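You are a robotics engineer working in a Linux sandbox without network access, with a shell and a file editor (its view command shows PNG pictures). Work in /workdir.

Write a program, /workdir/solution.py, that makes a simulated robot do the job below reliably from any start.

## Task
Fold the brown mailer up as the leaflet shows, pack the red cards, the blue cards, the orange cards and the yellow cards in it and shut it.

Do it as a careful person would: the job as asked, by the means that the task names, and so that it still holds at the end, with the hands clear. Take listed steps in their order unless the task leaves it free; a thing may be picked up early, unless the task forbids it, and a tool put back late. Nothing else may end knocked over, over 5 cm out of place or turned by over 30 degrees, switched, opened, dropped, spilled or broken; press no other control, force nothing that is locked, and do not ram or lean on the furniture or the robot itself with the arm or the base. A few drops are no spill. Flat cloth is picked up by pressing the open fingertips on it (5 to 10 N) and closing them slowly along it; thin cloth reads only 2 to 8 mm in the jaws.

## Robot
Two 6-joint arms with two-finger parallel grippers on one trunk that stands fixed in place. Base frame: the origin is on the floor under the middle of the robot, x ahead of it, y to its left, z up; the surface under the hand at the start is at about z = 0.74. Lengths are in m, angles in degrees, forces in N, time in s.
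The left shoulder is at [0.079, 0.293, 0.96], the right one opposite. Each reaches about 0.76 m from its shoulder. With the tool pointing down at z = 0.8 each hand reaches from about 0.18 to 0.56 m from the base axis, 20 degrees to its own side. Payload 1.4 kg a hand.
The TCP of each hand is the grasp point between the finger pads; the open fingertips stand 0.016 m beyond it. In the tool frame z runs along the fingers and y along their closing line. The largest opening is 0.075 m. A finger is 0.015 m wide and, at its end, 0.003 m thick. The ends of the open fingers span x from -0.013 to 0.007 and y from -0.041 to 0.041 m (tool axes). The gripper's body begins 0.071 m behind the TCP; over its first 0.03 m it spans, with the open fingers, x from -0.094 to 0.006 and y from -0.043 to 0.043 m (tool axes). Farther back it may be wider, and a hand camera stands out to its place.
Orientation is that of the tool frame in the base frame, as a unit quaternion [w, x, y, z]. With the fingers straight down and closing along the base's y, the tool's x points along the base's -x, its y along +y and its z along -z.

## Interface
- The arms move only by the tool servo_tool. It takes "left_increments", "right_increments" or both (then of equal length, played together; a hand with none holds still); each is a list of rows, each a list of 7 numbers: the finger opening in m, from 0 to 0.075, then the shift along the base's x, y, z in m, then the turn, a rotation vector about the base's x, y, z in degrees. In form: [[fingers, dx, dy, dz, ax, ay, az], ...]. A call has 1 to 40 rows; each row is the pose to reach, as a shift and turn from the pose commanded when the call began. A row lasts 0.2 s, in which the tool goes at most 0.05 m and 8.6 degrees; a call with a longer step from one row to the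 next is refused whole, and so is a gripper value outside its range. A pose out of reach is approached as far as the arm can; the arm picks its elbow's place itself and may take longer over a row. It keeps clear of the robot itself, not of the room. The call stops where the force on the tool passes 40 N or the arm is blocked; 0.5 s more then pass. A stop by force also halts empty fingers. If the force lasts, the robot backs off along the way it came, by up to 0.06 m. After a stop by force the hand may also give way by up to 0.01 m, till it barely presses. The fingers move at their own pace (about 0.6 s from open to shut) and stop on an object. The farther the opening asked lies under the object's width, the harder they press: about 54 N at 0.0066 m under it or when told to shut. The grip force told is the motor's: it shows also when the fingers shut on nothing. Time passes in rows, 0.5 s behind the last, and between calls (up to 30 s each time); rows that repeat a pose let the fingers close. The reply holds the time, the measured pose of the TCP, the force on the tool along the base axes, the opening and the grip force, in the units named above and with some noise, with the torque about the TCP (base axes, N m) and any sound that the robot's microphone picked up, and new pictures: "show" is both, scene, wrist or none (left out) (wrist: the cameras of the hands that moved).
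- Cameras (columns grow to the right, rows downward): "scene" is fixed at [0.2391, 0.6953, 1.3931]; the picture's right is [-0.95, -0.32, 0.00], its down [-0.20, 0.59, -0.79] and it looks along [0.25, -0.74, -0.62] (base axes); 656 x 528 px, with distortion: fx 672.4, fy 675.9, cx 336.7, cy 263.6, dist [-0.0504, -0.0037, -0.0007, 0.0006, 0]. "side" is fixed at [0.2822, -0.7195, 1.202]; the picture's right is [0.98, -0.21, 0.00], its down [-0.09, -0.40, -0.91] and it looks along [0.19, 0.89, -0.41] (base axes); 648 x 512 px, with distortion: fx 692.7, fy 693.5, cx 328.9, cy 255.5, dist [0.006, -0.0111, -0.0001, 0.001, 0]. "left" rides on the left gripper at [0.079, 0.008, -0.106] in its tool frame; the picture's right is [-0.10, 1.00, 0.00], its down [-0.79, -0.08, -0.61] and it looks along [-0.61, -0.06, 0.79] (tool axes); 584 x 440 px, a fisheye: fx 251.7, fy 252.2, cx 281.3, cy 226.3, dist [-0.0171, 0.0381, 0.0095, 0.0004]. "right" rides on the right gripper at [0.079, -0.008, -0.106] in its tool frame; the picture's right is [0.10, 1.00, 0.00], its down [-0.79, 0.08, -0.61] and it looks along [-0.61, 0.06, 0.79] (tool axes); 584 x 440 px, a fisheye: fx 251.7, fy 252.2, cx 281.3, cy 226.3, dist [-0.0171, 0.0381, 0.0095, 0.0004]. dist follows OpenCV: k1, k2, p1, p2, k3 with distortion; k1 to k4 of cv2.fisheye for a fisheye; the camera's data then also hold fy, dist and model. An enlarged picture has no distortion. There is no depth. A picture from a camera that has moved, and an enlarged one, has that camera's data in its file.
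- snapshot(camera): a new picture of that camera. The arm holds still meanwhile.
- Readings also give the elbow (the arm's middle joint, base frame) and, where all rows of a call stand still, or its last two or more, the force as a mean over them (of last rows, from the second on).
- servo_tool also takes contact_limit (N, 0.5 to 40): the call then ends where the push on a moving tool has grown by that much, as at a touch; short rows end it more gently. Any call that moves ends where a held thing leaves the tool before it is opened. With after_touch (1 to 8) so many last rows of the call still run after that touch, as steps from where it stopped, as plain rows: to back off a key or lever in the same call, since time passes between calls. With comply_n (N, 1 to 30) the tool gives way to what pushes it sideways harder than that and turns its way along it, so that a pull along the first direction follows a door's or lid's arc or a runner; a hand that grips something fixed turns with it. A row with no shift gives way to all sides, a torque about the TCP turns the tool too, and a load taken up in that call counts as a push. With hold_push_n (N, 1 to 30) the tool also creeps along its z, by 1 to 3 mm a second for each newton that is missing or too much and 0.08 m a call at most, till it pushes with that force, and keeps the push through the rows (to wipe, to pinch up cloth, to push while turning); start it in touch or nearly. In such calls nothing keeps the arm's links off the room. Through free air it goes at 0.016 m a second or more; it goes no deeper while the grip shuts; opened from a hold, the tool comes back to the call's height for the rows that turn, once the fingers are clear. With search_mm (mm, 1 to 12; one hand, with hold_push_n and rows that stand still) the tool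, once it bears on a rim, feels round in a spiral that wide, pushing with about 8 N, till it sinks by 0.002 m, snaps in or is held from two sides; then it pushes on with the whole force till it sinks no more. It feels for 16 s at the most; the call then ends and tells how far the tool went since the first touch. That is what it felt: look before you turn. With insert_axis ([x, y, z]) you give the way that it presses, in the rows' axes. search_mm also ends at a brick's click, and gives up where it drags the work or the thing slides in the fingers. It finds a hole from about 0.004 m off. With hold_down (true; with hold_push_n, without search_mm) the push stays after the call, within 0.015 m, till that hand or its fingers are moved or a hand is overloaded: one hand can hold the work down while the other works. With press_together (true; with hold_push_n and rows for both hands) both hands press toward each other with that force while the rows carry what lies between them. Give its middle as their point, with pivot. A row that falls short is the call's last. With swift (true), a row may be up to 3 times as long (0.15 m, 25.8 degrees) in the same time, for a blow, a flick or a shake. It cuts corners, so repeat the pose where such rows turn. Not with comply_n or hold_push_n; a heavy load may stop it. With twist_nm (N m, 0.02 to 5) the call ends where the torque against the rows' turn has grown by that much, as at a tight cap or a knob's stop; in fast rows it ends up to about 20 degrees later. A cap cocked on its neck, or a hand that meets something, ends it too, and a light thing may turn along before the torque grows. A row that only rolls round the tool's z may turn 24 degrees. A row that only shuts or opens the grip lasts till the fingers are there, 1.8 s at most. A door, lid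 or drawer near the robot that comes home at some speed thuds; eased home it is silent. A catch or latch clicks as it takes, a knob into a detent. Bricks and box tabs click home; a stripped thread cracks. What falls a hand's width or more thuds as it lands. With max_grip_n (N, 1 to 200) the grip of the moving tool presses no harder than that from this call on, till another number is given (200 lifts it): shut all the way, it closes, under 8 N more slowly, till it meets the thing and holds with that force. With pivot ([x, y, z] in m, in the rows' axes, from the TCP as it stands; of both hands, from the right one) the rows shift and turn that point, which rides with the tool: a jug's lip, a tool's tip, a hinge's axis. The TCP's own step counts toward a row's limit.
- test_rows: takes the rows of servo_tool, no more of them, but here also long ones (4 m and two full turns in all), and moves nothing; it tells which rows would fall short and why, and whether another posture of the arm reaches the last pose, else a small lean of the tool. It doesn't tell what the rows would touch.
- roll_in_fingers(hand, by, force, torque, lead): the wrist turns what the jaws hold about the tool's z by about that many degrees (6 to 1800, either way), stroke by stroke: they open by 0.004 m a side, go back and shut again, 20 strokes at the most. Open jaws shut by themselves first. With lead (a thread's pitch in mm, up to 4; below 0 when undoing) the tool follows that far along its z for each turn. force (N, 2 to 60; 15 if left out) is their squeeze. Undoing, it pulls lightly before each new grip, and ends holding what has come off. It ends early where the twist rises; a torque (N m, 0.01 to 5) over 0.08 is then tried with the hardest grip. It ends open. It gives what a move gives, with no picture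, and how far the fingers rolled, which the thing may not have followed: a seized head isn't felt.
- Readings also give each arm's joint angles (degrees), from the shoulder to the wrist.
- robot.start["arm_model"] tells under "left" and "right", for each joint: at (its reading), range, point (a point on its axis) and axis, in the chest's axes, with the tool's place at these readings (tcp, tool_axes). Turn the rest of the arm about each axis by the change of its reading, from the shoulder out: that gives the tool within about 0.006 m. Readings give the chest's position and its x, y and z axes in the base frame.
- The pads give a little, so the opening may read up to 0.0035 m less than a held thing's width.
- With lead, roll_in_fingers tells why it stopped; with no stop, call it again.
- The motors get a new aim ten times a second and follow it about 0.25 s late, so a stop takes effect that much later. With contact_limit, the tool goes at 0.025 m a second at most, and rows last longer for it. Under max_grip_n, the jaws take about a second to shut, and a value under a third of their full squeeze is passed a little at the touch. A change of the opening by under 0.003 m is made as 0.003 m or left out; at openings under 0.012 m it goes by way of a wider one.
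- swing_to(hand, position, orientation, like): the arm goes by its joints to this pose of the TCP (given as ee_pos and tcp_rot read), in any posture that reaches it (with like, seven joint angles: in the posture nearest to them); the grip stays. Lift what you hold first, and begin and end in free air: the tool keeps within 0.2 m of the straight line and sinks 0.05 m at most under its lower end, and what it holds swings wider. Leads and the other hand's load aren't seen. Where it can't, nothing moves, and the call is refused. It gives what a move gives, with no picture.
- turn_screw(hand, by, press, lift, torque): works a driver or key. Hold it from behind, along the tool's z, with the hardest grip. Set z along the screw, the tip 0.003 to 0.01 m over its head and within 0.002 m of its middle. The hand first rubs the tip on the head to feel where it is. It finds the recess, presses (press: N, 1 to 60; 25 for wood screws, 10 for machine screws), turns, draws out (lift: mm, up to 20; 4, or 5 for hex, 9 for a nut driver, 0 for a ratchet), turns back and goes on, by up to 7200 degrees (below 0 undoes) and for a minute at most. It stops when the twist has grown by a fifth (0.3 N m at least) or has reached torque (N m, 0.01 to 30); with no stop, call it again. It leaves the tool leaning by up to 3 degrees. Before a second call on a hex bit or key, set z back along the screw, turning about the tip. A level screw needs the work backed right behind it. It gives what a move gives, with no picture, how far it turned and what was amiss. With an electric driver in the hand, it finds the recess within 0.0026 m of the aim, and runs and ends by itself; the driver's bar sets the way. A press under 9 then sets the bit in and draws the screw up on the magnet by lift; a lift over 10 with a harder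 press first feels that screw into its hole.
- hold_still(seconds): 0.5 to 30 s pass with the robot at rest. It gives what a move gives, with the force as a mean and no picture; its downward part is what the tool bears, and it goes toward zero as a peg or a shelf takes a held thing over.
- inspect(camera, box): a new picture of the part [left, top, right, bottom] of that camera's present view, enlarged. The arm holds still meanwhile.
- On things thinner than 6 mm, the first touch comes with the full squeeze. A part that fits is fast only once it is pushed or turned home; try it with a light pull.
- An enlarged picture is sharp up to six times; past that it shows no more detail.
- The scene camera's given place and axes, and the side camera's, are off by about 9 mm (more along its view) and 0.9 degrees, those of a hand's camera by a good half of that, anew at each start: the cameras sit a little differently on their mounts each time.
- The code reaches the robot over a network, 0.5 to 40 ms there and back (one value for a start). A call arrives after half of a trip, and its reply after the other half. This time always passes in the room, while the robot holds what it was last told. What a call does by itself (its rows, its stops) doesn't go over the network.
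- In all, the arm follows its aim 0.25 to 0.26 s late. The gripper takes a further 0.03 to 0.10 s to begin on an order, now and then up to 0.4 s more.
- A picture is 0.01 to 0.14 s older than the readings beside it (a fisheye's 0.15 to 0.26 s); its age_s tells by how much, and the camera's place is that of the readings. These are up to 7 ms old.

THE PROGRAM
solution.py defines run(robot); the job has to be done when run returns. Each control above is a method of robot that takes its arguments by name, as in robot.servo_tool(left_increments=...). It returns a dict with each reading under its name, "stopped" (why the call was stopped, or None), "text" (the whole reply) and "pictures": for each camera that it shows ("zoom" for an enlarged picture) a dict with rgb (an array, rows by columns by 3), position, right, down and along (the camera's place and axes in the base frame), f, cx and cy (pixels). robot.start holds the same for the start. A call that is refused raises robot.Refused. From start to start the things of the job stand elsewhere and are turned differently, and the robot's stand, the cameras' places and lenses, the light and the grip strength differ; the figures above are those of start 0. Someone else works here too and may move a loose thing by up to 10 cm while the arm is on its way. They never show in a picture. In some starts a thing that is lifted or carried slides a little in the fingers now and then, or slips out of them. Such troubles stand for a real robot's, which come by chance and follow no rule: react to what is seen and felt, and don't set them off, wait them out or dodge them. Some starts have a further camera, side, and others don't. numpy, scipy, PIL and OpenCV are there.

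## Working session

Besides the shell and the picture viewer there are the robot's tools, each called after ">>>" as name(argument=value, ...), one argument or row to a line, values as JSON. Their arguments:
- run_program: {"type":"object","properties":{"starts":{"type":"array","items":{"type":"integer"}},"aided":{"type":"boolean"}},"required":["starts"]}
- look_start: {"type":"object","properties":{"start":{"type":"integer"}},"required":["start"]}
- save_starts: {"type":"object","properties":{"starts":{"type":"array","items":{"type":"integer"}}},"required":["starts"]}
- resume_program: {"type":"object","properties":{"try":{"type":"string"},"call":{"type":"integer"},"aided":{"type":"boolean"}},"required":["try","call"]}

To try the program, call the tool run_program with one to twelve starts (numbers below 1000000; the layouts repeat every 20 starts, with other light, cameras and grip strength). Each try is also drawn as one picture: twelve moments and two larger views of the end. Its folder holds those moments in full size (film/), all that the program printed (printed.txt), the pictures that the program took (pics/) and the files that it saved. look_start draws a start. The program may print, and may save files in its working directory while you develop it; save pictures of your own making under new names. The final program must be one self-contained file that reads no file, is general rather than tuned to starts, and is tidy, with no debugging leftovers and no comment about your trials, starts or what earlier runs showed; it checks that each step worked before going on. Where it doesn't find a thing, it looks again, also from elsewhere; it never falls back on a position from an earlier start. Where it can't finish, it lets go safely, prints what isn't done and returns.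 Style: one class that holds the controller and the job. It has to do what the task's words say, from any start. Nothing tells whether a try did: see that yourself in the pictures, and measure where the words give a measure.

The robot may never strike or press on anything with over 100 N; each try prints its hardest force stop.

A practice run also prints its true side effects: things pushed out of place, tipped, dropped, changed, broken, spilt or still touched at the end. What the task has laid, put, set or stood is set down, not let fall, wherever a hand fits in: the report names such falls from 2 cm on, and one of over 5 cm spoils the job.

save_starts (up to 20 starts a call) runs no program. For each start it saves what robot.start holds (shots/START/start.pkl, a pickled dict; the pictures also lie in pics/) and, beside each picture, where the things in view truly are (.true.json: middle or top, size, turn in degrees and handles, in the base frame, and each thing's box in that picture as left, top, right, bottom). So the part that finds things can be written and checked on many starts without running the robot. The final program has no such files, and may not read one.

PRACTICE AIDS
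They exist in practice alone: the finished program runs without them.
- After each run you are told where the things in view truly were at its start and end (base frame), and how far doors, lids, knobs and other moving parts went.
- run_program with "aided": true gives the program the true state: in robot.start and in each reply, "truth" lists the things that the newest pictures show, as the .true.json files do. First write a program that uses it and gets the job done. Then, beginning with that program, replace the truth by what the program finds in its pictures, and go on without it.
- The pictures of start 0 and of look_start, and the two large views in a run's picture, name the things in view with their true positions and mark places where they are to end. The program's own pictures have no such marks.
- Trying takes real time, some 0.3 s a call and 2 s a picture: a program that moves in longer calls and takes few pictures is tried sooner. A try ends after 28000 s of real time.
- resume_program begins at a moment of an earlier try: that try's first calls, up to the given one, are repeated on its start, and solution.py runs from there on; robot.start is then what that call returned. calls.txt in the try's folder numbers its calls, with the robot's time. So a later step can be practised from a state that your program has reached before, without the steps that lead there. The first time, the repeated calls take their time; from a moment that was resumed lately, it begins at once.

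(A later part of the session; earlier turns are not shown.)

```bash
cd /workdir; cat src/20_look.py src/25_pack.py src/90_dev.py; cat src/x1.txt
```

```text
    # ---- Seeing ----

    def posture(self, s):
        """The joint angles, with the gears' backlash on the side that they last moved from."""
        return self.joints(s) - BACKLASH * self.drive[s][1] / JOINT_LAG

    def eye(self, s, q):
        return nudged(self.stand @ self.chain(s, q + self.slack(s, q))[0] @ self.mount[s], self.trim[s][6:])

    def picture(self, camera):
        picture = self.robot.snapshot(camera=camera)['pictures'][camera]
        return View(picture, materials(picture['rgb']), camera_pose(picture), (9, 0.9))

    def view(self, s):
        return self.picture(HAND[s])._replace(eye=self.eye(s, self.posture(s)), play=(0.7, 0.2))

    def tour(self):
        """Takes each hand's camera round the lookouts; gives the hand, its posture and the view of each."""
        middle, shots = np.clip(self.box[1, 3], -40, 40), []

        def lookout(s, x, y, height, *tilt):
            R = lean(s, *tilt)
            return Way(pose(R, [x, middle + s * y, TABLE + height] - R @ TIP), 75, np.zeros(3))

        self.move({s: lookout(s, *LOOKOUTS[-1]) for s in HAND})
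        for s in HAND:
            for place in LOOKOUTS:
                self.move({s: lookout(s, *place)}, speed=160, rest=1)
                shots.append((s, self.posture(s), self.view(s)))
        return shots

    def fit_arms(self, sights):
        """Sets the joints' offsets, the cameras' mounts, the trunk's stand and the blank's place so that
        each posture puts its camera where its picture of the blank was taken from."""
        box, spread = self.box, np.r_[12, 12, 1.2, 5, 0.5, 1, np.tile([1, 1, 1, 2, 2, 2, 4, 4, 5, 0.5, 0.5, 0.5], 2)]

        def errors(x):
            y = x * spread
            self.box = nudged(box, [*y[:2], 0, 0, 0, y[2]])
            self.stand = hinge([*y[4:6], 0], np.array([380, 0, TABLE]), np.radians(1)) @ pose(np.eye(3), y[3] * W)
            self.trim = dict(zip(HAND, y[6:].reshape(2, 12)))
            gaps = [self.mount[s] @ inv(self.box @ seen) @ self.eye(s, q) @ inv(self.mount[s]) for s, q, seen in sights]
            return np.r_[np.ravel([np.r_[D[:3, 3], 3 * np.degrees(rotvec(D[:3, :3]))] for D in gaps]) / 0.6, x]

        fit = least_squares(errors, np.zeros(len(spread)), loss='soft_l1', f_scale=2, max_nfev=15)
        return 0.6 * np.sqrt(np.mean(errors(fit.x)[:6 * len(sights)] ** 2))

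    def sight(self, view, search):
        """The view with its camera where the flat blank's edges put it, or None if they do not show."""
        if search:
            seen = find_shape([view], self.box, {}, np.arange(-9, 10, 3), 60)
            view = view._replace(eye=self.box @ inv(seen) @ view.eye)
        view, = refine([view._replace(play=(15, 3))], self.box, {}, (0.01,) * 3, {}, REACHES if search else REACHES[2:])[2]
        evidence = support([view], self.box, {})
        return view if (evidence > 0.2).sum() > max(120, 3 * (evidence < -0.15).sum()) else None

    def calibrate(self):
        """The arms lie some degrees from their readings: measures that against the flat blank."""
        shots = self.tour()
        for search in (True, False):
            views = [self.sight(view._replace(eye=self.eye(s, q)), search) for s, q, view in shots]
            sights = [(s, q, inv(self.box) @ view.eye) for (s, q, _), view in zip(shots, views) if view]
            error = self.fit_arms(sights)
            self.note('calibration', [sum(t[0] == s for t in sights) for s in HAND], error * 10)
        self.log('tour', [(s, q, view.picture) for s, q, view in shots])
        return [view._replace(eye=self.eye(s, q)) for s, q, view in shots]

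    def find_blank(self):
        start = self.robot.start['pictures']
        views = [View(p, materials(p['rgb']), camera_pose(p), (9, 0.9)) for p in (start[c] for c in ('scene', 'side') if c in start)]
        self.box = find_shape(views, pose(np.eye(3), [330, 0, TABLE + HALF]), {}, np.arange(-45, 46, 3), 220)
        self.box = refine(views, self.box, {}, (10, 10, 3), {}, REACHES)[0]

    def survey(self, views):
        """Maps the table, the packs, and how high the other things stand; chooses where to work."""
        scene = self.picture('scene')
        self.scene = (self.sight(scene, True) or scene).eye
        green, paper = (sum(from_above(view, name, 0) for view in views) for name in ('table', 'paper'))
        top = GRID[grown(grown(green >= 4, -8), 8)]
        self.table, edge = footprint([top]) > 0, top[:, 0].min()
        self.ground = np.zeros(self.table.shape)
        self.find_packs(views)
        loose = grown(footprint(panel_corners(self.box, {}) + [pack_corners(T) for T in self.packs.values()]), 12)
        other = grown(grown((green < 2) & ~loose & (GRID[..., 0] > edge + 20), -8), 8)
        leaflet = other & (paper >= 2) & (GRID[..., 0] > 550)
        self.ground = np.max([60 * (other & self.table), 1.9 * CELL * np.cumsum(leaflet, 0), 125 * (GRID[..., 0] < 175)], 0)
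        middle = np.clip(min(self.box[1, 3], top[:, 1].max() - 290), -55, 70)
        self.near, self.far = (pose(np.eye(3), [x, middle, TABLE + HALF]) for x in (np.clip(edge + 40, 275, 320), 395))
        self.station = self.near

    def find_packs(self, views, colours=COLOURS):
        """Tells whether all were seen."""
        found = {colour: find_pack(views, colour, self.table & (self.ground == 0)) for colour in colours}
        self.packs.update({colour: T for colour, T in found.items() if T is not None})
        return all(T is not None for T in found.values())

    def match(self, views, box, creases):
        """The mailer's place and crease angles near the expected ones, and how well the views bear them out."""
        angles = dict(self.angles)
        box, _, views = refine(views, box, angles, (8, 8, 3), {}, REACHES[1:6])
        for name in creases:
            expected = angles.get(name, 0)
            angles[name] = scan_crease(views, box, angles, name, expected - 45, expected + 45)
        box, angles, views = refine(views, box, angles, (3, 3, 1), dict.fromkeys(angles, 3.0), REACHES[3:])
        return box, angles, np.mean(support(views, box, angles) > 0.2)

    def look(self, *creases, hands=HAND):
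        """Finds the mailer and the packs anew, and measures the creases named."""
        for ahead in (0, 80):
            self.park(*hands, ahead=ahead)
            views = [self.view(s) for s in hands] + [self.picture('scene')._replace(eye=self.scene, play=(1, 0.1))]
            self.log('look', ([(v.picture, v.eye, v.play) for v in views], self.box, dict(self.angles), creases))
            box, angles, share = self.match(views, self.box, creases)
            if share < 0.4:
                moved = find_shape(views, self.box, self.angles, np.arange(-30, 31, 3), 130)
                box, angles, share = max((box, angles, share), self.match(views, moved, creases), key=lambda fit: fit[2])
            self.share = share
            if share > 0.25:
                self.box, self.angles = box, angles
                self.find_packs(views)
                return
        raise Setback('the mailer is not to be seen')

    # ---- Packs ----

    def obstacles(self, but):
        """Maps of how high things stand within reach of a finger and of the hand's bulk, without one pack."""
        things = panel_corners(self.box, self.angles) + [pack_corners(T) for colour, T in self.packs.items() if colour != but]
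        heights = np.max([self.ground] + [footprint([P]) * (P[:, 2].max() - TABLE) for P in things], 0)
        return [TABLE + cv2.dilate(heights, cv2.getStructuringElement(cv2.MORPH_ELLIPSE, (n, n))) for n in (3, 13)]

    def passable(self, s, ways, obstacles):
        """Whether the arm can go through the way points with its hand clear of things."""
        poses = [blend(a.pose, b.pose, t) for a, b in zip([self.goal[s]] + ways, ways) for t in (1 / 3, 2 / 3, 1)]
        fingers = finger_points(ways[-1].grip)[::3]
        for T in poses[::-1]:
            F, B = apply(T, fingers), apply(T, BULK[:, :3])
            if (F[:, 2] < on_map(obstacles[0], F)).any() or (B[:, 2] - BULK[:, 3] < on_map(obstacles[1], B) + 5).any():
                return False
        q, (low, high) = self.joints(s), self.arm[s]['range'].T
        for T in poses:
            q, reached = self.solve(s, T, q)
            if not reached or (np.minimum(q - low, high - q) < JOINT_MARGIN).any():
                return False
        return True

    def side_of(self, T):
        return LEFT if T[1, 3] > self.station[1, 3] else RIGHT

    def grasp(self, s, T, tilt, grip=59.0):
        """The way point with the fingers astride a pack, leaning along it."""
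        R = T[:3, :3] @ lean(s, 0, tilt)
        return Way(pose(R, apply(T, 3 * W) - R @ (TIP - 6 * W)), grip, np.zeros(3))

    def grasps(self, T, tilts, obstacles):
        """The hands, the pack's poses (it is the same after half a turn) and the tilts that would do."""
        for s in (self.side_of(T), -self.side_of(T)):
            for tilt in tilts:
                for held in sorted((T, nudged(T, 180 * np.r_[0, 0, 0, W])), key=lambda T: -T[0, 0] + s * T[1, 0]):
                    if self.passable(s, self.route(s, self.grasp(s, held, tilt), 150), obstacles):
                        yield s, held, tilt

    def busy(self):
        """Where the blank and the hands need the table while the mailer is folded."""
        x, y = self.near[:2, 3]
        zones = (200, 468, -228, 228), (360, 420, -262, 262), (200, 515, -158, 158), (200, x + 325, -155, 0), (200, 800, -120, 120)
        sweep = [P for t in np.linspace(0, 1, 5) for P in panel_corners(blend(self.box, self.station, t), self.angles)]
        return footprint([[(a, y + b) for a in zone[:2] for b in zone[2:]] for zone in zones] + sweep) > 0

    def spots(self, s, taken, toward):
        """Poses for a pack on the free table: near a point, and turned so that the hand can lean outward."""
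        free = grown(self.table, -4) & ~grown(taken | (self.ground > 0), 6) & (GRID[..., 0] > 360)
        outline = PACK * [(x, y, 0) for x in np.linspace(-1, 1, 7) for y in np.linspace(-1, 1, 5)]
        places, found = GRID[::2, ::2][free[::2, ::2]] + PACK[2] * W, []
        for swing in range(-30, 91, 15):
            R = turn(W, -s * swing)
            fit = places[on_map(free, places[:, None] + outline @ R.T).all(1)]
            cost = np.linalg.norm(fit[:, :2] - toward, axis=1) + 0.3 * abs(swing) + np.maximum(0, fit[:, 0] - 580 + abs(swing))
            found += [(cost[i], pose(R, fit[i])) for i in np.argsort(cost)[:150:6]]
        return [P for _, P in sorted(found, key=lambda spot: spot[0])]

    def pick(self, colour, s, held, tilt):
        """Tells whether the pack was still there and is now in the fingers."""
        self.make_room(s)
        self.move({s: self.route(s, self.shifted(self.grasp(s, held, tilt), 55 * W), 150)}, speed=160, rest=1)
        if not self.find_packs([self.view(s)], [colour]):
            return False
        T = self.packs[colour]
        T = T if T[:3, 0] @ held[:3, 0] > 0 else nudged(T, 180 * np.r_[0, 0, 0, W])
        self.note('pick', colour, s, tilt, (T - held)[:2, 3])
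        if np.linalg.norm(apply(T, 30 * U) - apply(held, 30 * U)) > 12:
            return False
        self.move({s: self.shifted(self.grasp(s, T, tilt), 18 * W)}, speed=80, rest=1)
        self.settle(s)
        self.move({s: self.grasp(s, T, tilt)}, speed=50, rest=1)
        self.move({s: self.grasp(s, T, tilt, 0)}, speed=400, rest=6, max_grip_n=12)
        if not self.holds_pack(s):
            self.let_go(s)
            return False
        self.move({s: self.shifted(self.goal[s], 26 * W)}, speed=60)
        return True

    def holds_pack(self, s):
        self.note('opening', self.opening(s))
        return 38 < self.opening(s) < 52

    def set_down(self, s, carry, down):
        """Carries a pack through the way points, and lays it down unless it has left the fingers."""
        self.move({s: carry}, speed=100, rest=1)
        if self.holds_pack(s):
            self.settle(s)
            self.move({s: down + [self.shifted(down[-1], push=-1.5 * W)]}, speed=40, rest=1)
        self.let_go(s)

    def let_go(self, s):
        free = self.shifted(self.goal[s], grip=52)
        self.move({s: free}, speed=400, rest=3, max_grip_n=200)
        self.move({s: free._replace(pose=free.pose @ pose(np.eye(3), -70 * W))}, speed=70)

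    def shift_pack(self, colour, taken, toward):
        """Moves a pack off the taken part of the table, toward a point. Tells whether there was a way."""
        obstacles = self.obstacles(colour)
        taken = taken | covered([T for name, T in self.packs.items() if name != colour], 8)
        grasps = list(islice(self.grasps(self.packs[colour], TILTS, obstacles), 3))
        for s, held, tilt in grasps:
            reach = self.route(s, self.grasp(s, held, tilt), 150)
            for spot in self.spots(s, taken, toward):
                down = self.grasp(s, spot, tilt)
                if self.passable(s, reach + [self.shifted(way, 26 * W) for way in (reach[-1], down)] + [down], obstacles):
                    self.note('shift', colour, held[:2, 3], spot[:2, 3], np.degrees(rotvec(spot[:3, :3])[2]))
                    if self.pick(colour, s, held, tilt):
                        self.set_down(s, [self.shifted(down, rise * W, 0) for rise in (26, 10)], [down._replace(grip=0)])
                        self.packs[colour] = spot
                    return True
        return not grasps and self.drag_pack(colour, obstacles)

    def drag_pack(self, colour, obstacles):
        """Draws a pack that no hand can grasp into the open with a fingertip. Tells whether there was a way."""
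        def distance(P):
            return np.linalg.norm(P[:2, 3] - self.handy(s))

        T = self.packs[colour]
        s, here = self.side_of(T), covered([T], 8)
        goals = [nudged(T, [*far * turn(W, a)[0], 0, 0, 0]) for far in range(30, 210, 25) for a in range(0, 360, 10)]
        for goal in sorted(goals, key=distance)[:120]:
            track = footprint([np.r_[pack_corners(T), pack_corners(goal)]]) > here
            if (obstacles[0][track] > TABLE).any() or not self.table[track].all():
                continue
            if distance(goal) > distance(T) - 40 and not any(self.grasps(goal, TILTS, obstacles)):
                continue
            for tilt in DRAG_TILTS:
                R = lean(s, *tilt)
                on, there = (Way(pose(R, apply(P, PACK[2] * W) - R @ TIP), 0, np.zeros(3)) for P in (T, goal))
                reach = self.route(s, self.shifted(on, 10 * W), 150)
                if self.passable(s, reach + [self.shifted(there, 10 * W)], obstacles):
                    self.note('drag', colour, T[:2, 3], goal[:2, 3], tilt)
                    pull = 3 * unit((goal - T)[:3, 3]) - 6 * W
                    self.make_room(s)
                    self.move({s: reach}, speed=160)
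                    self.move({s: [on, on._replace(push=-6 * W), on._replace(push=pull), there._replace(push=pull), there, there, self.shifted(there, 30 * W)]}, speed=50)
                    self.packs[colour] = goal
                    return True
        return False

    def handy(self, s):
        """Where a hand picks up best."""
        return 430, self.station[1, 3] + s * 200

    def lying_on(self, taken):
        """The packs that lie on a part of the table, the farthest first."""
        found = [colour for colour, T in self.packs.items() if (covered([T]) & grown(taken, -4)).any()]
        return sorted(found, key=lambda colour: -self.packs[colour][0, 3])

    def evict(self, taken, but=()):
        """Moves one of the packs off a part of the table. Tells whether there was a way."""
        return any(self.shift_pack(colour, taken, self.packs[colour][:2, 3]) for colour in self.lying_on(taken) if colour not in but)

    def clear_table(self):
        """Moves the packs that lie in the way of the folding; where there is no room, first their neighbours."""
        for _ in range(10):
            busy = self.busy()
            crowding = self.lying_on(busy)
            wanted = (spot for T in map(self.packs.get, crowding) for spot in self.spots(self.side_of(T), busy, T[:2, 3])[:40])
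            if not (self.evict(busy) or any(self.evict(busy | covered([spot], 10), crowding) for spot in wanted)):
                self.note('left crowding', list(crowding)) if crowding else 0
                return
            self.look()

    def in_box(self, colour):
        return (np.abs(apply(inv(self.box), self.packs[colour][:3, 3])[:2]) < (60, 80)).all()

    def pack(self, colour):
        """Lays a pack in its quarter of the box. The hand leans away from the nearer wall to keep its fingers off it."""
        u, roll = (30, -16) if COLOURS.index(colour) < 2 else (-26, 11)
        side = (LEFT, RIGHT)[COLOURS.index(colour) % 2]
        for s, held, tilt in self.grasps(self.packs[colour], PACKING_TILTS, self.obstacles(colour)):
            def at(u, v, rise, roll=roll):
                T = pose(turn(V, roll) @ turn(W, -s * 90), [u, v, HALF + PACK[2] * cos(roll) + PACK[1] * sin(abs(roll)) + rise])
                return self.grasp(s, self.box @ T, tilt, 0)

            if self.pick(colour, s, held, tilt):
                carry = [at(0, s * 200, 26, 0), at(0, s * 160, 66, 0), at(u / 2, side * 41, 66), at(u, side * 41, 24)]
                self.set_down(s, carry, [at(u, side * 41, 4), at(u, side * 36, 0)])
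                self.packs[colour] = self.box @ pose(turn(W, 90), [u, side * 36, PACK[2]]) if MOCK else self.packs[colour]
                self.peek('laid', half=110, at=(0, 0, 30))
            return True
        return False


import pickle, json, time, os
np.set_printoptions(precision=1, suppress=True, linewidth=170)
MOCK = False
CFG = json.load(open('/workdir/src/cfg.json'))
NAMES = {'front wall': 'front', 'back wall': 'back', 'lid': 'lid', 'tuck flap': 'flap', 'lid flap': 'flap', 'flap': 'flap'}
for _s in HAND:
    for _a, _b in (('back ear', 'back ear'), ('front ear', 'front ear'), ('outer wall', 'outer'), ('wall top', 'top'), ('inner wall', 'inner'), ('lid wing', 'wing')):
        NAMES[HAND[_s] + ' ' + _a] = (_b, _s)
def short(n): return n if isinstance(n, str) else ''.join(w[0] for w in n[0].split()) + 'LR'[n[1] < 0]
class Proxy:
    def __init__(s, robot): s._r = robot; s.n = 0; s.start = robot.start; s.Refused = robot.Refused
    def __getattr__(s, name):
        f = getattr(s._r, name)
        def g(**kw):
            s.n += 1; r = f(**kw)
            odd = [l for l in r['text'].split('\n') if name == 'servo_tool' and not l.startswith(('t:', 'left_', 'right_', 'chest', 'left joints allow', 'right joints allow', 'stops so far'))]
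            if odd: print('NOTE', s.n, [o[:230] for o in odd])
            if name == 'hold_still' and hasattr(s, 'job'): s.job.reading = r
            return r
        return g
class Dev(MailerPacker):
    def dev_hook(self, *a): pass
    def trace(self, push, off): self.traced.append((push.copy(), off))
    def follow(self, s, ways, *a):
        self.traced = []; super().follow(s, ways, *a)
        if not MOCK: print('  F', ' '.join('%.1f' % np.linalg.norm(p) for p, _ in self.traced), '| lag', ' '.join('%.0f' % np.linalg.norm(o) for _, o in self.traced), self.traced[-1][0])
    def load(self, s): return np.full(3, 1e-9) * 0 + [0, 0, 1e-9] if MOCK else super().load(s)
    def log(self, tag, data):
        if not MOCK: pickle.dump(data, open('log_%03d_%s.pkl' % (self.robot.n, tag), 'wb'))
    def set_gauge(self):
        if MOCK or not CFG.get('truth', 1): return
        self.peek(None); self.gauge = self.box @ inv(self.true_box); D = inv(self.true_box) @ self.box
        print('gauge', D[:3, 3], '%.1f' % np.degrees(rotvec(D[:3, :3])[2]), 'near', self.near[:2, 3])
    def calibrate(self):
        if MOCK: self.tour(); return []
        return super().calibrate()
    def survey(self, views):
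        if MOCK:
            self.__dict__.update(pickle.load(open('/workdir/tmp/maps/%d.pkl' % self.robot._r.tag, 'rb'))); self.station = self.near; self.ground[GRID[..., 0] < 175] = 125; return
        super().survey(views); self.set_gauge()
        self.log('map', {k: getattr(self, k) for k in ('table', 'ground', 'near', 'far', 'packs', 'box')})
    def find_packs(self, views, colours=COLOURS):
        return True if MOCK else super().find_packs(views, colours)
    def view(self, s):
        return View(None, None, None, None) if MOCK else super().view(s)
    def holds_pack(self, s): return MOCK or super().holds_pack(s)
    def look(self, *creases, hands=HAND):
        if MOCK: return self.park(*hands)
        super().look(*creases, hands=hands)
        if not CFG.get('truth', 1):
            return print('#%d look %.2f' % (self.robot.n, self.share), self.box[:2, 3], '%.1f' % np.degrees(rotvec(self.box[:3, :3])[2]), ' '.join('%s %.0f' % (short(k), self.angles[k]) for k in creases))
        box, angles, packs = self.box, dict(self.angles), dict(self.packs); self.peek(None)
        for k in angles:
            if k not in self.fresh: self.true_angles[k] = angles[k]
        D = inv(self.gauge @ self.true_box) @ box; T = self.true_angles
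        print('#%d look %.2f at' % (self.robot.n, self.share), box[:2, 3].round(), '%.0f' % np.degrees(rotvec(box[:3, :3])[2]), 'err', D[:2, 3], '%.1f' % np.degrees(rotvec(D[:3, :3])[2]),
              ' '.join('%s %.0f' % (short(k), T.get(k, 0)) + '(%+.0f)' % (angles[k] - T.get(k, 0)) * (k in self.fresh) for k in angles if k in creases or abs(angles[k] - T.get(k, 0)) > 4))
        self.log('truth', (self.gauge @ self.true_box, dict(T), set(self.fresh), {c: self.seen.get(c + ' cards') for c in COLOURS}, self.gauge))
        if CFG.get('truth', 1) == 2: self.box = self.gauge @ self.true_box; self.angles = {k: T.get(k, 0) for k in angles}
    def note(self, *a): print(*[np.round(x, 1) if isinstance(x, (float, np.ndarray)) else x for x in a])
    def zoom(self, cam, half=190, at=(30, 0, 45)):
        p = self.first['pictures'][cam]
        C = pose(np.stack([p['right'], p['down'], p['along']], 1), 1000 * np.array(p['position']))
        P = apply(inv(C) @ self.box, at); u = P[:2] / P[2] * p['f'] + [p['cx'], p['cy']]; r = half * p['f'] / P[2]; h, w = p['rgb'].shape[:2]
        out = self.robot.inspect(camera=cam, box=[int(max(0, u[0] - r)), int(max(0, u[1] - r * .8)), int(min(w, u[0] + r)), int(min(h, u[1] + r * .8))])
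        if not MOCK: cv2.imwrite('z%d.jpg' % self.robot.n, out['pictures']['zoom']['rgb'][..., ::-1])
        return out
    def peek(self, tag, half=230, at=(50, 0, 45), cams=('scene', 'side')):
        if MOCK or not CFG.get('truth', 1): return
        A, seen = {}, {}
        for cam in cams:
            if cam not in self.first['pictures']: continue
            for t in self.zoom(cam, half, at).get('truth') or []:
                seen[t['name']] = t
                if 'now' in t: A[NAMES.get(t['name'][13:], t['name'])] = t['now']
        self.fresh = A; self.true_angles = {**getattr(self, 'true_angles', {}), **A}; self.seen = {**getattr(self, 'seen', {}), **seen}
        m = seen.get('brown mailer'); where = ''
        if m:
            self.true_box = self.box_of(seen); D = inv(self.box) @ self.gauge @ self.true_box
            where = 'off %s %.1f tilt %s' % (D[:2, 3], np.degrees(rotvec(D[:3, :3])[2]), m['tilt'])
        old = getattr(self, 'told', {}); self.told = dict(self.true_angles)
        if tag: print('#%d t%.0f %s:' % (self.robot.n, self.reading['t'], tag), ' '.join('%s %.0f' % (short(k), v) for k, v in sorted(A.items(), key=lambda kv: short(kv[0])) if abs(v - old.get(k, 0)) > 2), where)
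    def tips(self, s, point=(0, 0, 8), r=95):
        p = self.first['pictures'][HAND[s]]; u = project(p, apply(inv(self.mount[s]), point))
        out = self.robot.inspect(camera=HAND[s], box=[int(u[0] - r), int(u[1] - r * .6), int(u[0] + r), int(u[1] + r * .6)])
        cv2.imwrite('z%d.jpg' % self.robot.n, out['pictures']['zoom']['rgb'][..., ::-1]); return self.robot.n
    def wrench(self, s, point):
        q = self.joints(s); T, P, A = self.chain(s, q)
        torque = (self.solve(s, self.aim[s], q)[0] - self.drive[s][1] - q) / SERVO_GIVE
        J = np.c_[np.cross(A, apply(T, point) - P) / 1000, A]; w = np.linalg.lstsq(J, torque, rcond=1e-3)[0]
        true = self.stand @ self.chain(s, q + self.slack(s, q) - DRIVE_GIVE * torque)[0]
        return self.box[:3, :3].T @ w[:3], self.box[:3, :3].T @ w[3:], inv(self.box) @ true, np.degrees(q)
    def box_of(self, seen):
        m = seen['brown mailer']; P, Q = [[0, 0]], [m['centre'][:2]]
        for n, t in seen.items():
            k = NAMES.get(n[13:])
            if k and 'pivot' in t:
                pn = PANELS[k]; T = panel_poses(self.true_angles)[pn.parent]
                if pn.parent == 'base' or (pn.parent in ('back', ) and abs(self.true_angles.get('back', 0)) < 1 and k == 'lid') or k[0] == 'top': P.append(apply(T, pn.point)[:2]); Q.append(t['pivot'][:2])
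        P, Q = np.array(P, float), 1000 * np.array(Q); yaw = np.radians(m['yaw'] + 90)
        if len(P) > 2:
            p, q = P - P.mean(0), Q - Q.mean(0); y2 = np.arctan2((p[:, 0] * q[:, 1] - p[:, 1] * q[:, 0]).sum(), (p * q).sum()); yaw += np.clip(y2 - yaw, -0.009, 0.009)
        R = rot(yaw * W); return pose(R, [*(Q.mean(0) - R[:2, :2] @ P.mean(0)), 741.5])
    def checkpoint(self, name):
        if MOCK: return
        pickle.dump(({k: ({s: tuple(w) for s, w in v.items()} if k == 'goal' else v) for k, v in self.__dict__.items() if k not in ('robot', 'dev_hook')}, self.robot.n), open('ck_%s.pkl' % name, 'wb'))
        print('== checkpoint', name, 'call', self.robot.n)
def run(robot):
    robot = Proxy(robot)
    if CFG.get('resume'):
        job = Dev.__new__(Dev); d, robot.n = pickle.load(open('/workdir/runs/%s/ck_%s.pkl' % tuple(CFG['resume']), 'rb')); job.__dict__.update(d); job.robot = robot; job.reading = robot.start; job.goal = {s: Way(*w) for s, w in job.goal.items()}
        if not hasattr(job, 'drive'): job.drive = {s: (job.joints(s), 0) for s in HAND}
    else:
        job = Dev(robot); job.first = robot.start; job.true_angles = {}
        job.gauge = np.eye(4)
        if MOCK: job.box = job.box_of({t['name']: t for t in robot.start['truth']})
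        job.log('start', robot.start)
    env = dict(globals(), j=job); robot.job = job
    for i, step in enumerate(CFG['steps']):
        if step.startswith('@'): job.checkpoint(step[1:])
        else:
            try: exec(open('/workdir/src/' + step[1:]).read() if step[0] == '<' else step, env)
            except Setback as e: print('SETBACK', step, e, file=None); break
    print('END t %.0f' % job.reading['t'])
self=j
def pinch(s, edge, inward, R, length, force, angle=14, ratio=0.6, share=0.2, more=5, more0=0, speed=16):
    across, axis = V * np.sign(inward @ R[:, 1]), np.cross(W, inward)
    line = R @ across; square = line @ inward
    foot = edge + (length / square + 74) / 2 * line + HALF * W
    def at(a, grip, push=0.0, more=more0):
        d = foot - edge - length * ((1 - cos(a)) * inward + sin(a) * W) + HALF * W
        roll = np.degrees(np.arctan2(-d[2], d @ inward)) + more
        span = 75 if grip == 75 else np.linalg.norm(d)
        way = self.way(foot, turn(axis, roll) @ R, grip, CORNER + across * span / 2, -push * W)
        return way._replace(at=CORNER + across * span * share)
    out = []
    def state():
        F, M, T, q = j.wrench(s, CORNER); g = j.opening(s)
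        o, i = apply(T, CORNER - across*g/2), apply(T, CORNER + across*g/2)
        out.append('%.1f dz %.1f' % (g, o[2] - i[2])); return q.round().astype(int)[2:5]
    self.move({s: self.route(s, self.shifted(at(0, 75), 10 * W), 40)}); self.settle(s)
    self.move({s: [at(0, 75), at(0, 75, force)]}, speed=50, rest=1); q = state()
    self.move({s: at(0, 20, force)}, speed=400, rest=7, max_grip_n=ratio * force); state()
    self.move({s: [at(a, 20, force, more * a / angle) for a in np.linspace(0, angle, 3)[1:]]}, speed=speed, rest=1); state()
    self.move({s: self.goal[s]._replace(grip=75)}, speed=400, rest=3, max_grip_n=200)
    loose = self.shifted(self.goal[s])
    self.move({s: [loose, self.shifted(loose, 12 * W - 6 * inward), self.shifted(loose, 30 * W - 8 * inward)]}, speed=80)
    print(' | '.join(out), q, end=' ')
    j.look('flap')
j.make_room(RIGHT); s=RIGHT
for swing, ahead, kw in ((55,33,dict(speed=16)),(55,33,dict(speed=16,more=0)),(55,33,dict(speed=10,ratio=.5)),(55,33,dict(speed=25,more=0)),(75,38,dict(speed=16)),(45,33,dict(speed=16,ratio=.5)),(55,36,dict(speed=12,angle=36,ratio=.5))):
    k = 90 - swing; e = np.array([278 + 20 * cos(k), s * (57 + 20 * sin(k)), 0]); print(swing, ahead, kw, end=' ')
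    pinch(s, e, -U, lean(s, 0, ahead, swing), e[0] - 246.6, 24, **kw)
    if not j.at_station(): j.slide(j.station)
```

```bash
cd /workdir; cat src/05_vision.py; cat runs/079_start5/printed.txt | tail -40; ls runs | tail -12
```

```text
def rim(outline, step=5):
    """Points along an outline, and the outward direction at each."""
    points, normals = [], []
    for a, b in zip(outline, np.roll(outline, -1, 0)):
        count = max(1, round(np.linalg.norm(b - a) / step))
        normal = unit([b[1] - a[1], a[0] - b[0]])
        points += [a + (b - a) * (i + 0.5) / count for i in range(count)]
        normals += [-normal if inside(outline, ((a + b) / 2 + normal)[None])[0] else normal] * count
    return np.c_[points, np.zeros(len(points))], np.c_[normals, np.zeros(len(points))]


RIM, RIM_OUT = map(np.concatenate, zip(*(rim(p.outline) for p in PANELS.values())))
RIM_PANEL = np.concatenate([[i] * len(rim(p.outline)[0]) for i, p in enumerate(PANELS.values())])


def frames(box, angles):
    poses = panel_poses(angles)
    return box @ np.array([poses[name] for name in PANELS])


def carried(poses, P):
    return np.einsum('nij,nj->ni', poses[:, :3, :3], P) + poses[:, :3, 3]


def first_hit(poses, eye, P, own):
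    """How far behind each point the ray from the eye meets a panel other than the point's own."""
    behind = np.full(len(P), np.inf)
    for i, (T, panel) in enumerate(zip(poses, PANELS.values())):
        e, Q = apply(inv(T), eye), apply(inv(T), P)
        t = e[2] / (e[2] - Q[:, 2] + 1e-9)
        hit = e + t[:, None] * (Q - e)
        near = np.flatnonzero((own != i) & (t > 0) & (hit[:, :2] > panel.outline.min(0)).all(1) & (hit[:, :2] < panel.outline.max(0)).all(1))
        near = near[inside(panel.outline, hit[near])]
        behind[near] = np.minimum(behind[near], (t[near] - 1) * np.linalg.norm(Q[near] - e, axis=1))
    return behind


def visible_rim(poses, eye, panels):
    """Of these panels' faces toward the eye, the rim points that show: their numbers and flat coordinates."""
    index = np.flatnonzero(np.isin(RIM_PANEL, panels))
    own = RIM_PANEL[index]
    T = poses[own]
    facing = ((eye - carried(T, RIM[index])) * T[:, :3, 2]).sum(1) / np.linalg.norm(eye - carried(T, RIM[index]), axis=1)
    flat = RIM[index] + HALF * np.sign(facing)[:, None] * W
    shows = (np.abs(facing) > 0.15) & (first_hit(poses, eye, carried(T, flat - 3.5 * RIM_OUT[index]), own) > 0)
    for beyond in (1, 3):
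        shows &= first_hit(poses, eye, carried(T, RIM[index] + beyond * RIM_OUT[index]), own) > 2.5
    return index[shows], flat[shows]


def project(picture, P):
    """The pixels of points in the camera's frame."""
    fisheye = picture.get('model') == 'fisheye'
    radius = np.hypot(P[..., 0], P[..., 1]) + 1e-9
    angle = np.minimum(np.arctan2(radius, P[..., 2]), 1.4 if fisheye else 0.85)
    t = angle if fisheye else np.tan(angle)
    t = t * np.polyval([*list(picture.get('dist', []))[:4 if fisheye else 2][::-1], 1], t * t)
    focal = picture['f'], picture.get('fy', picture['f'])
    return P[..., :2] * (t / radius)[..., None] * focal + (picture['cx'], picture['cy'])


def sample(image, pixels):
    return cv2.remap(image, np.float32(pixels), None, cv2.INTER_LINEAR).astype(np.float32)


def camera_pose(picture):
    axes = Rotation.from_matrix(np.c_[picture['right'], picture['down'], picture['along']])
    return pose(axes.as_matrix(), 1000 * np.array(picture['position']))


def materials(rgb):
    """A picture's masks of card, table and paper and of the packs' colours, and its shading."""
    r, g, b = cv2.GaussianBlur(rgb.astype(np.float32), (0, 0), 0.7).transpose(2, 0, 1)
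    red, yellow = (r - g) / (r + g + 8), (g - b) / (g + b + 8)
    green = (red < 0.015) & (np.abs(yellow - 0.11) < 0.04) & (g > 50)
    red -= np.clip(np.median(np.append(red[green], -0.04)) + 0.04, -0.03, 0.035)
    orange = (red > np.where(r > 140, 0.16, 0.24)) & (yellow > 0.85 * red) & (yellow > 0.26)
    masks = dict(card=(red > 0.02) & (red < 0.24) & (yellow > 0.09) & (yellow < 0.22 + 0.9 * red) & (r > 25) & ~orange,
                 table=(red < 0.005) & (yellow > 0.02) & (yellow - red > 0.1) & (g > 25),
                 paper=(np.abs(red - 0.02) < 0.05) & (np.abs(yellow - 0.03) < 0.06) & (g > 130),
                 red=(red > 0.2) & (yellow < 0.65 * red), orange=orange,
                 yellow=(red > 0) & (red < 0.16) & (yellow > 0.22 + 0.9 * red),
                 blue=(red < -0.05) & (yellow < -0.04))
    return {'shade': np.log(r + 12), **{name: np.uint8(mask) for name, mask in masks.items()}}


def pixels(view, P):
    return project(view.picture, apply(inv(view.eye), P))


def from_above(view, material, height):
    """A material's mask on the map's grid, at a height over the table."""
    return sample(view.maps[material], pixels(view, GRID + height * W))


def edge_evidence(view, poses, reach, panels=range(len(PANELS))):
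    """Searches the picture across each visible rim point for the end of a plain card face. Gives the
    points' numbers and flat coordinates, their pixels and normals, and the evidence in half pixels."""
    index, flat = visible_rim(poses, view.eye[:3, 3], panels)
    T, out = poses[RIM_PANEL[index]], RIM_OUT[index]
    at, along, beyond = (pixels(view, carried(T, flat + d)) for d in (0, np.cross(out, W), out))
    normal = (along - at)[:, ::-1] * (1, -1)
    normal *= (np.sign((normal * (beyond - at)).sum(1)) / (np.linalg.norm(normal, axis=1) + 1e-9))[:, None]
    lines = at[:, None] + np.arange(-reach - 7, reach + 1.1, 0.5)[:, None] * normal[:, None]
    if not len(at):
        return index, flat, at, normal, np.zeros((0, 4 * reach + 1))
    shade, card, table = (sample(view.maps[name], lines) for name in ('shade', 'card', 'table'))
    step = np.abs(shade[:, 4:] - shade[:, :-4])
    rough = np.max([step[:, i:i - 12] for i in range(7)], 0)
    evidence = np.tanh(np.maximum(0, step[:, 12:] - 1.2 * rough - 0.02) / 0.2)
    return index, flat, at, normal, (evidence - 0.3) * card[:, 8:-8] - 0.5 * table[:, 8:-8]


def support(views, box, angles, panels=range(len(PANELS)), reach=1):
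    """For each rim point that the views should show, how well they do."""
    poses = frames(box, angles)
    return np.concatenate([edge_evidence(view, poses, reach, panels)[4].max(1) for view in views])


def nudged(T, x):
    return T @ pose(rot(np.radians(x[3:])), x[:3])


def refine(views, box, angles, play, loose, reaches):
    """Fits the mailer's place, the crease angles in `loose` and the cameras' poses to the pictures' edges.
    `play` and `loose` tell how far each may be off; gives all three anew."""
    spread = np.r_[play, list(loose.values()), np.ravel([np.repeat(view.play, 3) for view in views])]
    first = 3 + len(loose)

    def state(x):
        x = x * spread
        return (nudged(box, np.r_[x[:2], 0, 0, 0, x[2]]), {**angles, **{n: angles.get(n, 0) + d for n, d in zip(loose, x[3:])}},
                [view._replace(eye=nudged(view.eye, d)) for view, d in zip(views, x[first:].reshape(-1, 6))])

    def offsets(x, matches):
        *mailer, seen = state(x)
        poses = frames(*mailer)
        return np.concatenate([((pixels(view, carried(poses[own], flat)) - target) * normal).sum(1)
                               for view, (own, flat, target, normal) in zip(seen, matches)])

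    x = np.zeros(len(spread))
    for reach in reaches:
        *mailer, seen = state(x)
        matches = []
        for view in seen:
            index, flat, at, normal, evidence = edge_evidence(view, frames(*mailer), reach)
            shifts = np.linspace(-reach, reach, evidence.shape[1])
            peak = shifts[(evidence - 0.3 * np.abs(shifts) / reach).argmax(1)]
            weights = np.maximum(0, evidence) ** 2 * (np.abs(shifts - peak[:, None]) <= 1.5)
            good = weights.max(1) > 0.01
            target = at[good] + normal[good] * (weights[good] @ shifts / weights[good].sum(1))[:, None]
            matches.append((RIM_PANEL[index[good]], flat[good], target, normal[good]))
        error = offsets(x, matches)
        J = np.array([offsets(x + d, matches) - error for d in 1e-4 * np.eye(len(x))]).T / 1e-4
        step, scale = np.zeros(len(x)), max(0.7, reach / 4)
        for _ in range(6):
            weights = 0.4 / scale ** 2 / (1 + ((error + J @ step) / scale) ** 2) ** 1.5
            step = -np.linalg.solve(J.T @ (J * weights[:, None]) + np.eye(len(x)), J.T @ (weights * error) + x)
        x += step
    return state(x)


def footprint(outlines):
    """A mask on the map's grid of what the hulls of these sets of points cover."""
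    mask = np.zeros(GRID.shape[:2], np.uint8)
    for outline in outlines:
        cells = (np.asarray(outline)[:, 1::-1] - GRID[0, 0, 1::-1]) / CELL
        cv2.fillConvexPoly(mask, cv2.convexHull(np.int32(np.round(16 * cells))), 1, shift=4)
    return mask


def panel_corners(box, angles):
    return [apply(T, np.c_[p.outline, np.zeros(len(p.outline))]) for T, p in zip(frames(box, angles), PANELS.values())]


def grown(mask, by):
    """The mask grown by so many mm, or shrunk where that is below zero."""
    if by < 0:
        return ~grown(mask == 0, -by)
    return CELL * cv2.distanceTransform(np.uint8(mask == 0), cv2.DIST_L2, 5) <= by


def find_shape(views, box, angles, turns, within):
    """The mailer's rough place near the given one, from its shape against the table."""
    row, column = np.int32(np.round((box[:2, 3] - GRID[0, 0, :2]) / CELL))
    n = int(within / CELL)
    seen = [np.pad(from_above(view, 'card', 2) - from_above(view, 'table', 2), n) for view in views]
    best = -np.inf, None
    for angle in turns:
        turned, scores = nudged(box, [0, 0, 0, 0, 0, angle]), 0
        for view, image in zip(views, seen):
            eye = view.eye[:3, 3]
            shape = footprint([eye + (P - eye) * (eye[2] - TABLE - 2) / np.maximum(eye[2] - P[:, 2:], 30) for P in panel_corners(turned, angles)])
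            template = 0.4 * shape + 0.6 * (shape > grown(shape, -28)) - (grown(shape, 28) > shape)
            scores = scores + cv2.matchTemplate(image, np.float32(template), cv2.TM_CCORR)
        if scores.max() > best[0]:
            shift = CELL * (np.array(np.unravel_index(scores.argmax(), scores.shape)) - n)
            best = scores.max(), pose(np.eye(3), [*shift, 0]) @ turned
    return best[1]


def family(name):
    """The numbers of a panel and of all that hang on it."""
    return [list(PANELS).index(name)] + [i for child, p in PANELS.items() if p.parent == name for i in family(child)]


def scan_crease(views, box, angles, name, lowest, highest):
    """The angle of a crease at which the pictures show its panels' edges best."""
    tried = np.arange(lowest, highest + 1, 2.5)
    scores = [support(views, box, {**angles, name: a}, family(name), 2).sum() for a in tried]
    return tried[np.argmax(scores - 0.03 * np.abs(tried - angles.get(name, 0)))]


def pack_corners(T):
    return apply(T, PACK * [(x, y, z) for z in (1, -1) for x, y in ((1, 1), (1, -1), (-1, -1), (-1, 1))])


def covered(packs, margin=0):
    return grown(footprint(map(pack_corners, packs)), margin)


def pack_pixels(views, colour, T):
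    """Of the pixels that a pack at that pose covers: how many have its colour, its label's, and a wrong one."""
    counts = np.zeros(3)
    for view in views:
        hull = cv2.convexHull(np.float32(pixels(view, pack_corners(T))))[:, 0]
        low = np.maximum(np.int32(hull.min(0)) - 2, 0)
        window = np.s_[low[1]:max(0, int(hull[:, 1].max()) + 3), low[0]:max(0, int(hull[:, 0].max()) + 3)]
        part = {name: image[window] for name, image in view.maps.items()}
        wrong = 0.3 * part['card'] + sum(part[name] for name in ('table', *COLOURS) if name != colour)
        if wrong.size:
            mask = cv2.fillConvexPoly(np.zeros(wrong.shape, np.uint8), np.int32(16 * (hull - low)), 255, cv2.LINE_AA, 4) / 255
            counts += [(mask * image).sum() for image in (part[colour], part['paper'], wrong)]
    return counts


def find_pack(views, colour, where):
    """The pose of the pack of that colour that lies flat within a mask of the map, or None."""
    tint, label = (sum(from_above(view, name, 18) for view in views) for name in (colour, 'paper'))
    tint, label = cv2.GaussianBlur(tint, (0, 0), 4), cv2.GaussianBlur(label, (0, 0), 2.5)
    likely = where * (tint + np.minimum(tint, label))
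    spot = GRID[np.unravel_index(likely.argmax(), likely.shape)] + PACK[2] * W

    def at(x):
        return pose(turn(W, 2 * x[2]), spot + [x[0], x[1], 0])

    fits = [minimize(lambda x: pack_pixels(views, colour, at(x)) @ (-1, -0.7, 1), start, method='Nelder-Mead',
                     options=dict(initial_simplex=start + np.r_[np.zeros((1, 3)), 7 * np.eye(3)], xatol=0.2, fatol=2))
            for start in np.outer([0, 30, 60], W)]
    T = at(min(fits, key=lambda fit: fit.fun).x)
    tint, label, wrong = pack_pixels(views, colour, T)
    return T if tint > max(100, 1.2 * wrong, 0.4 * label) else None


def on_map(image, P):
    cells = np.clip(np.round((P[..., :2] - GRID[0, 0, :2]) / CELL).astype(int), 0, np.array(image.shape) - 1)
    return image[cells[..., 0], cells[..., 1]]


pinch 64.4 19.9 1.7
#143 look 0.86 at [278. -22.] -1 err [0.1 0.1] -0.2 flap 0
pinch 66.6 21.6 1.9
#157 look 0.86 at [281. -23.] -1 err [0.2 0.1] -0.1 flap 0
pinch 65.8 21.0 1.6
#170 look 0.86 at [285. -25.] -1 err [0.5 0.5] -0.1 flap 0
pinch 65.8 19.6 1.3
#183 look 0.85 at [287. -26.] -1 err [0.1 0.2] -0.1 flap 0
pinch 65.8 21.6 1.7
#196 look 0.88 at [290. -28.] -1 err [-0.1  0.1] -0.0 flap 0
pinch 65.8 20.2 1.4
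#211 look 0.89 at [293. -30.] -2 err [-0.3 -0.1] -0.0 flap 0
SETBACK j.crease_lid() a panel does not come off the table
END t 298
072_start18
073_start0
073_start11
073_start3
074_start11
074_start3
074_start5
075_start5
076_start5
077_start5
078_start5
079_start5
```

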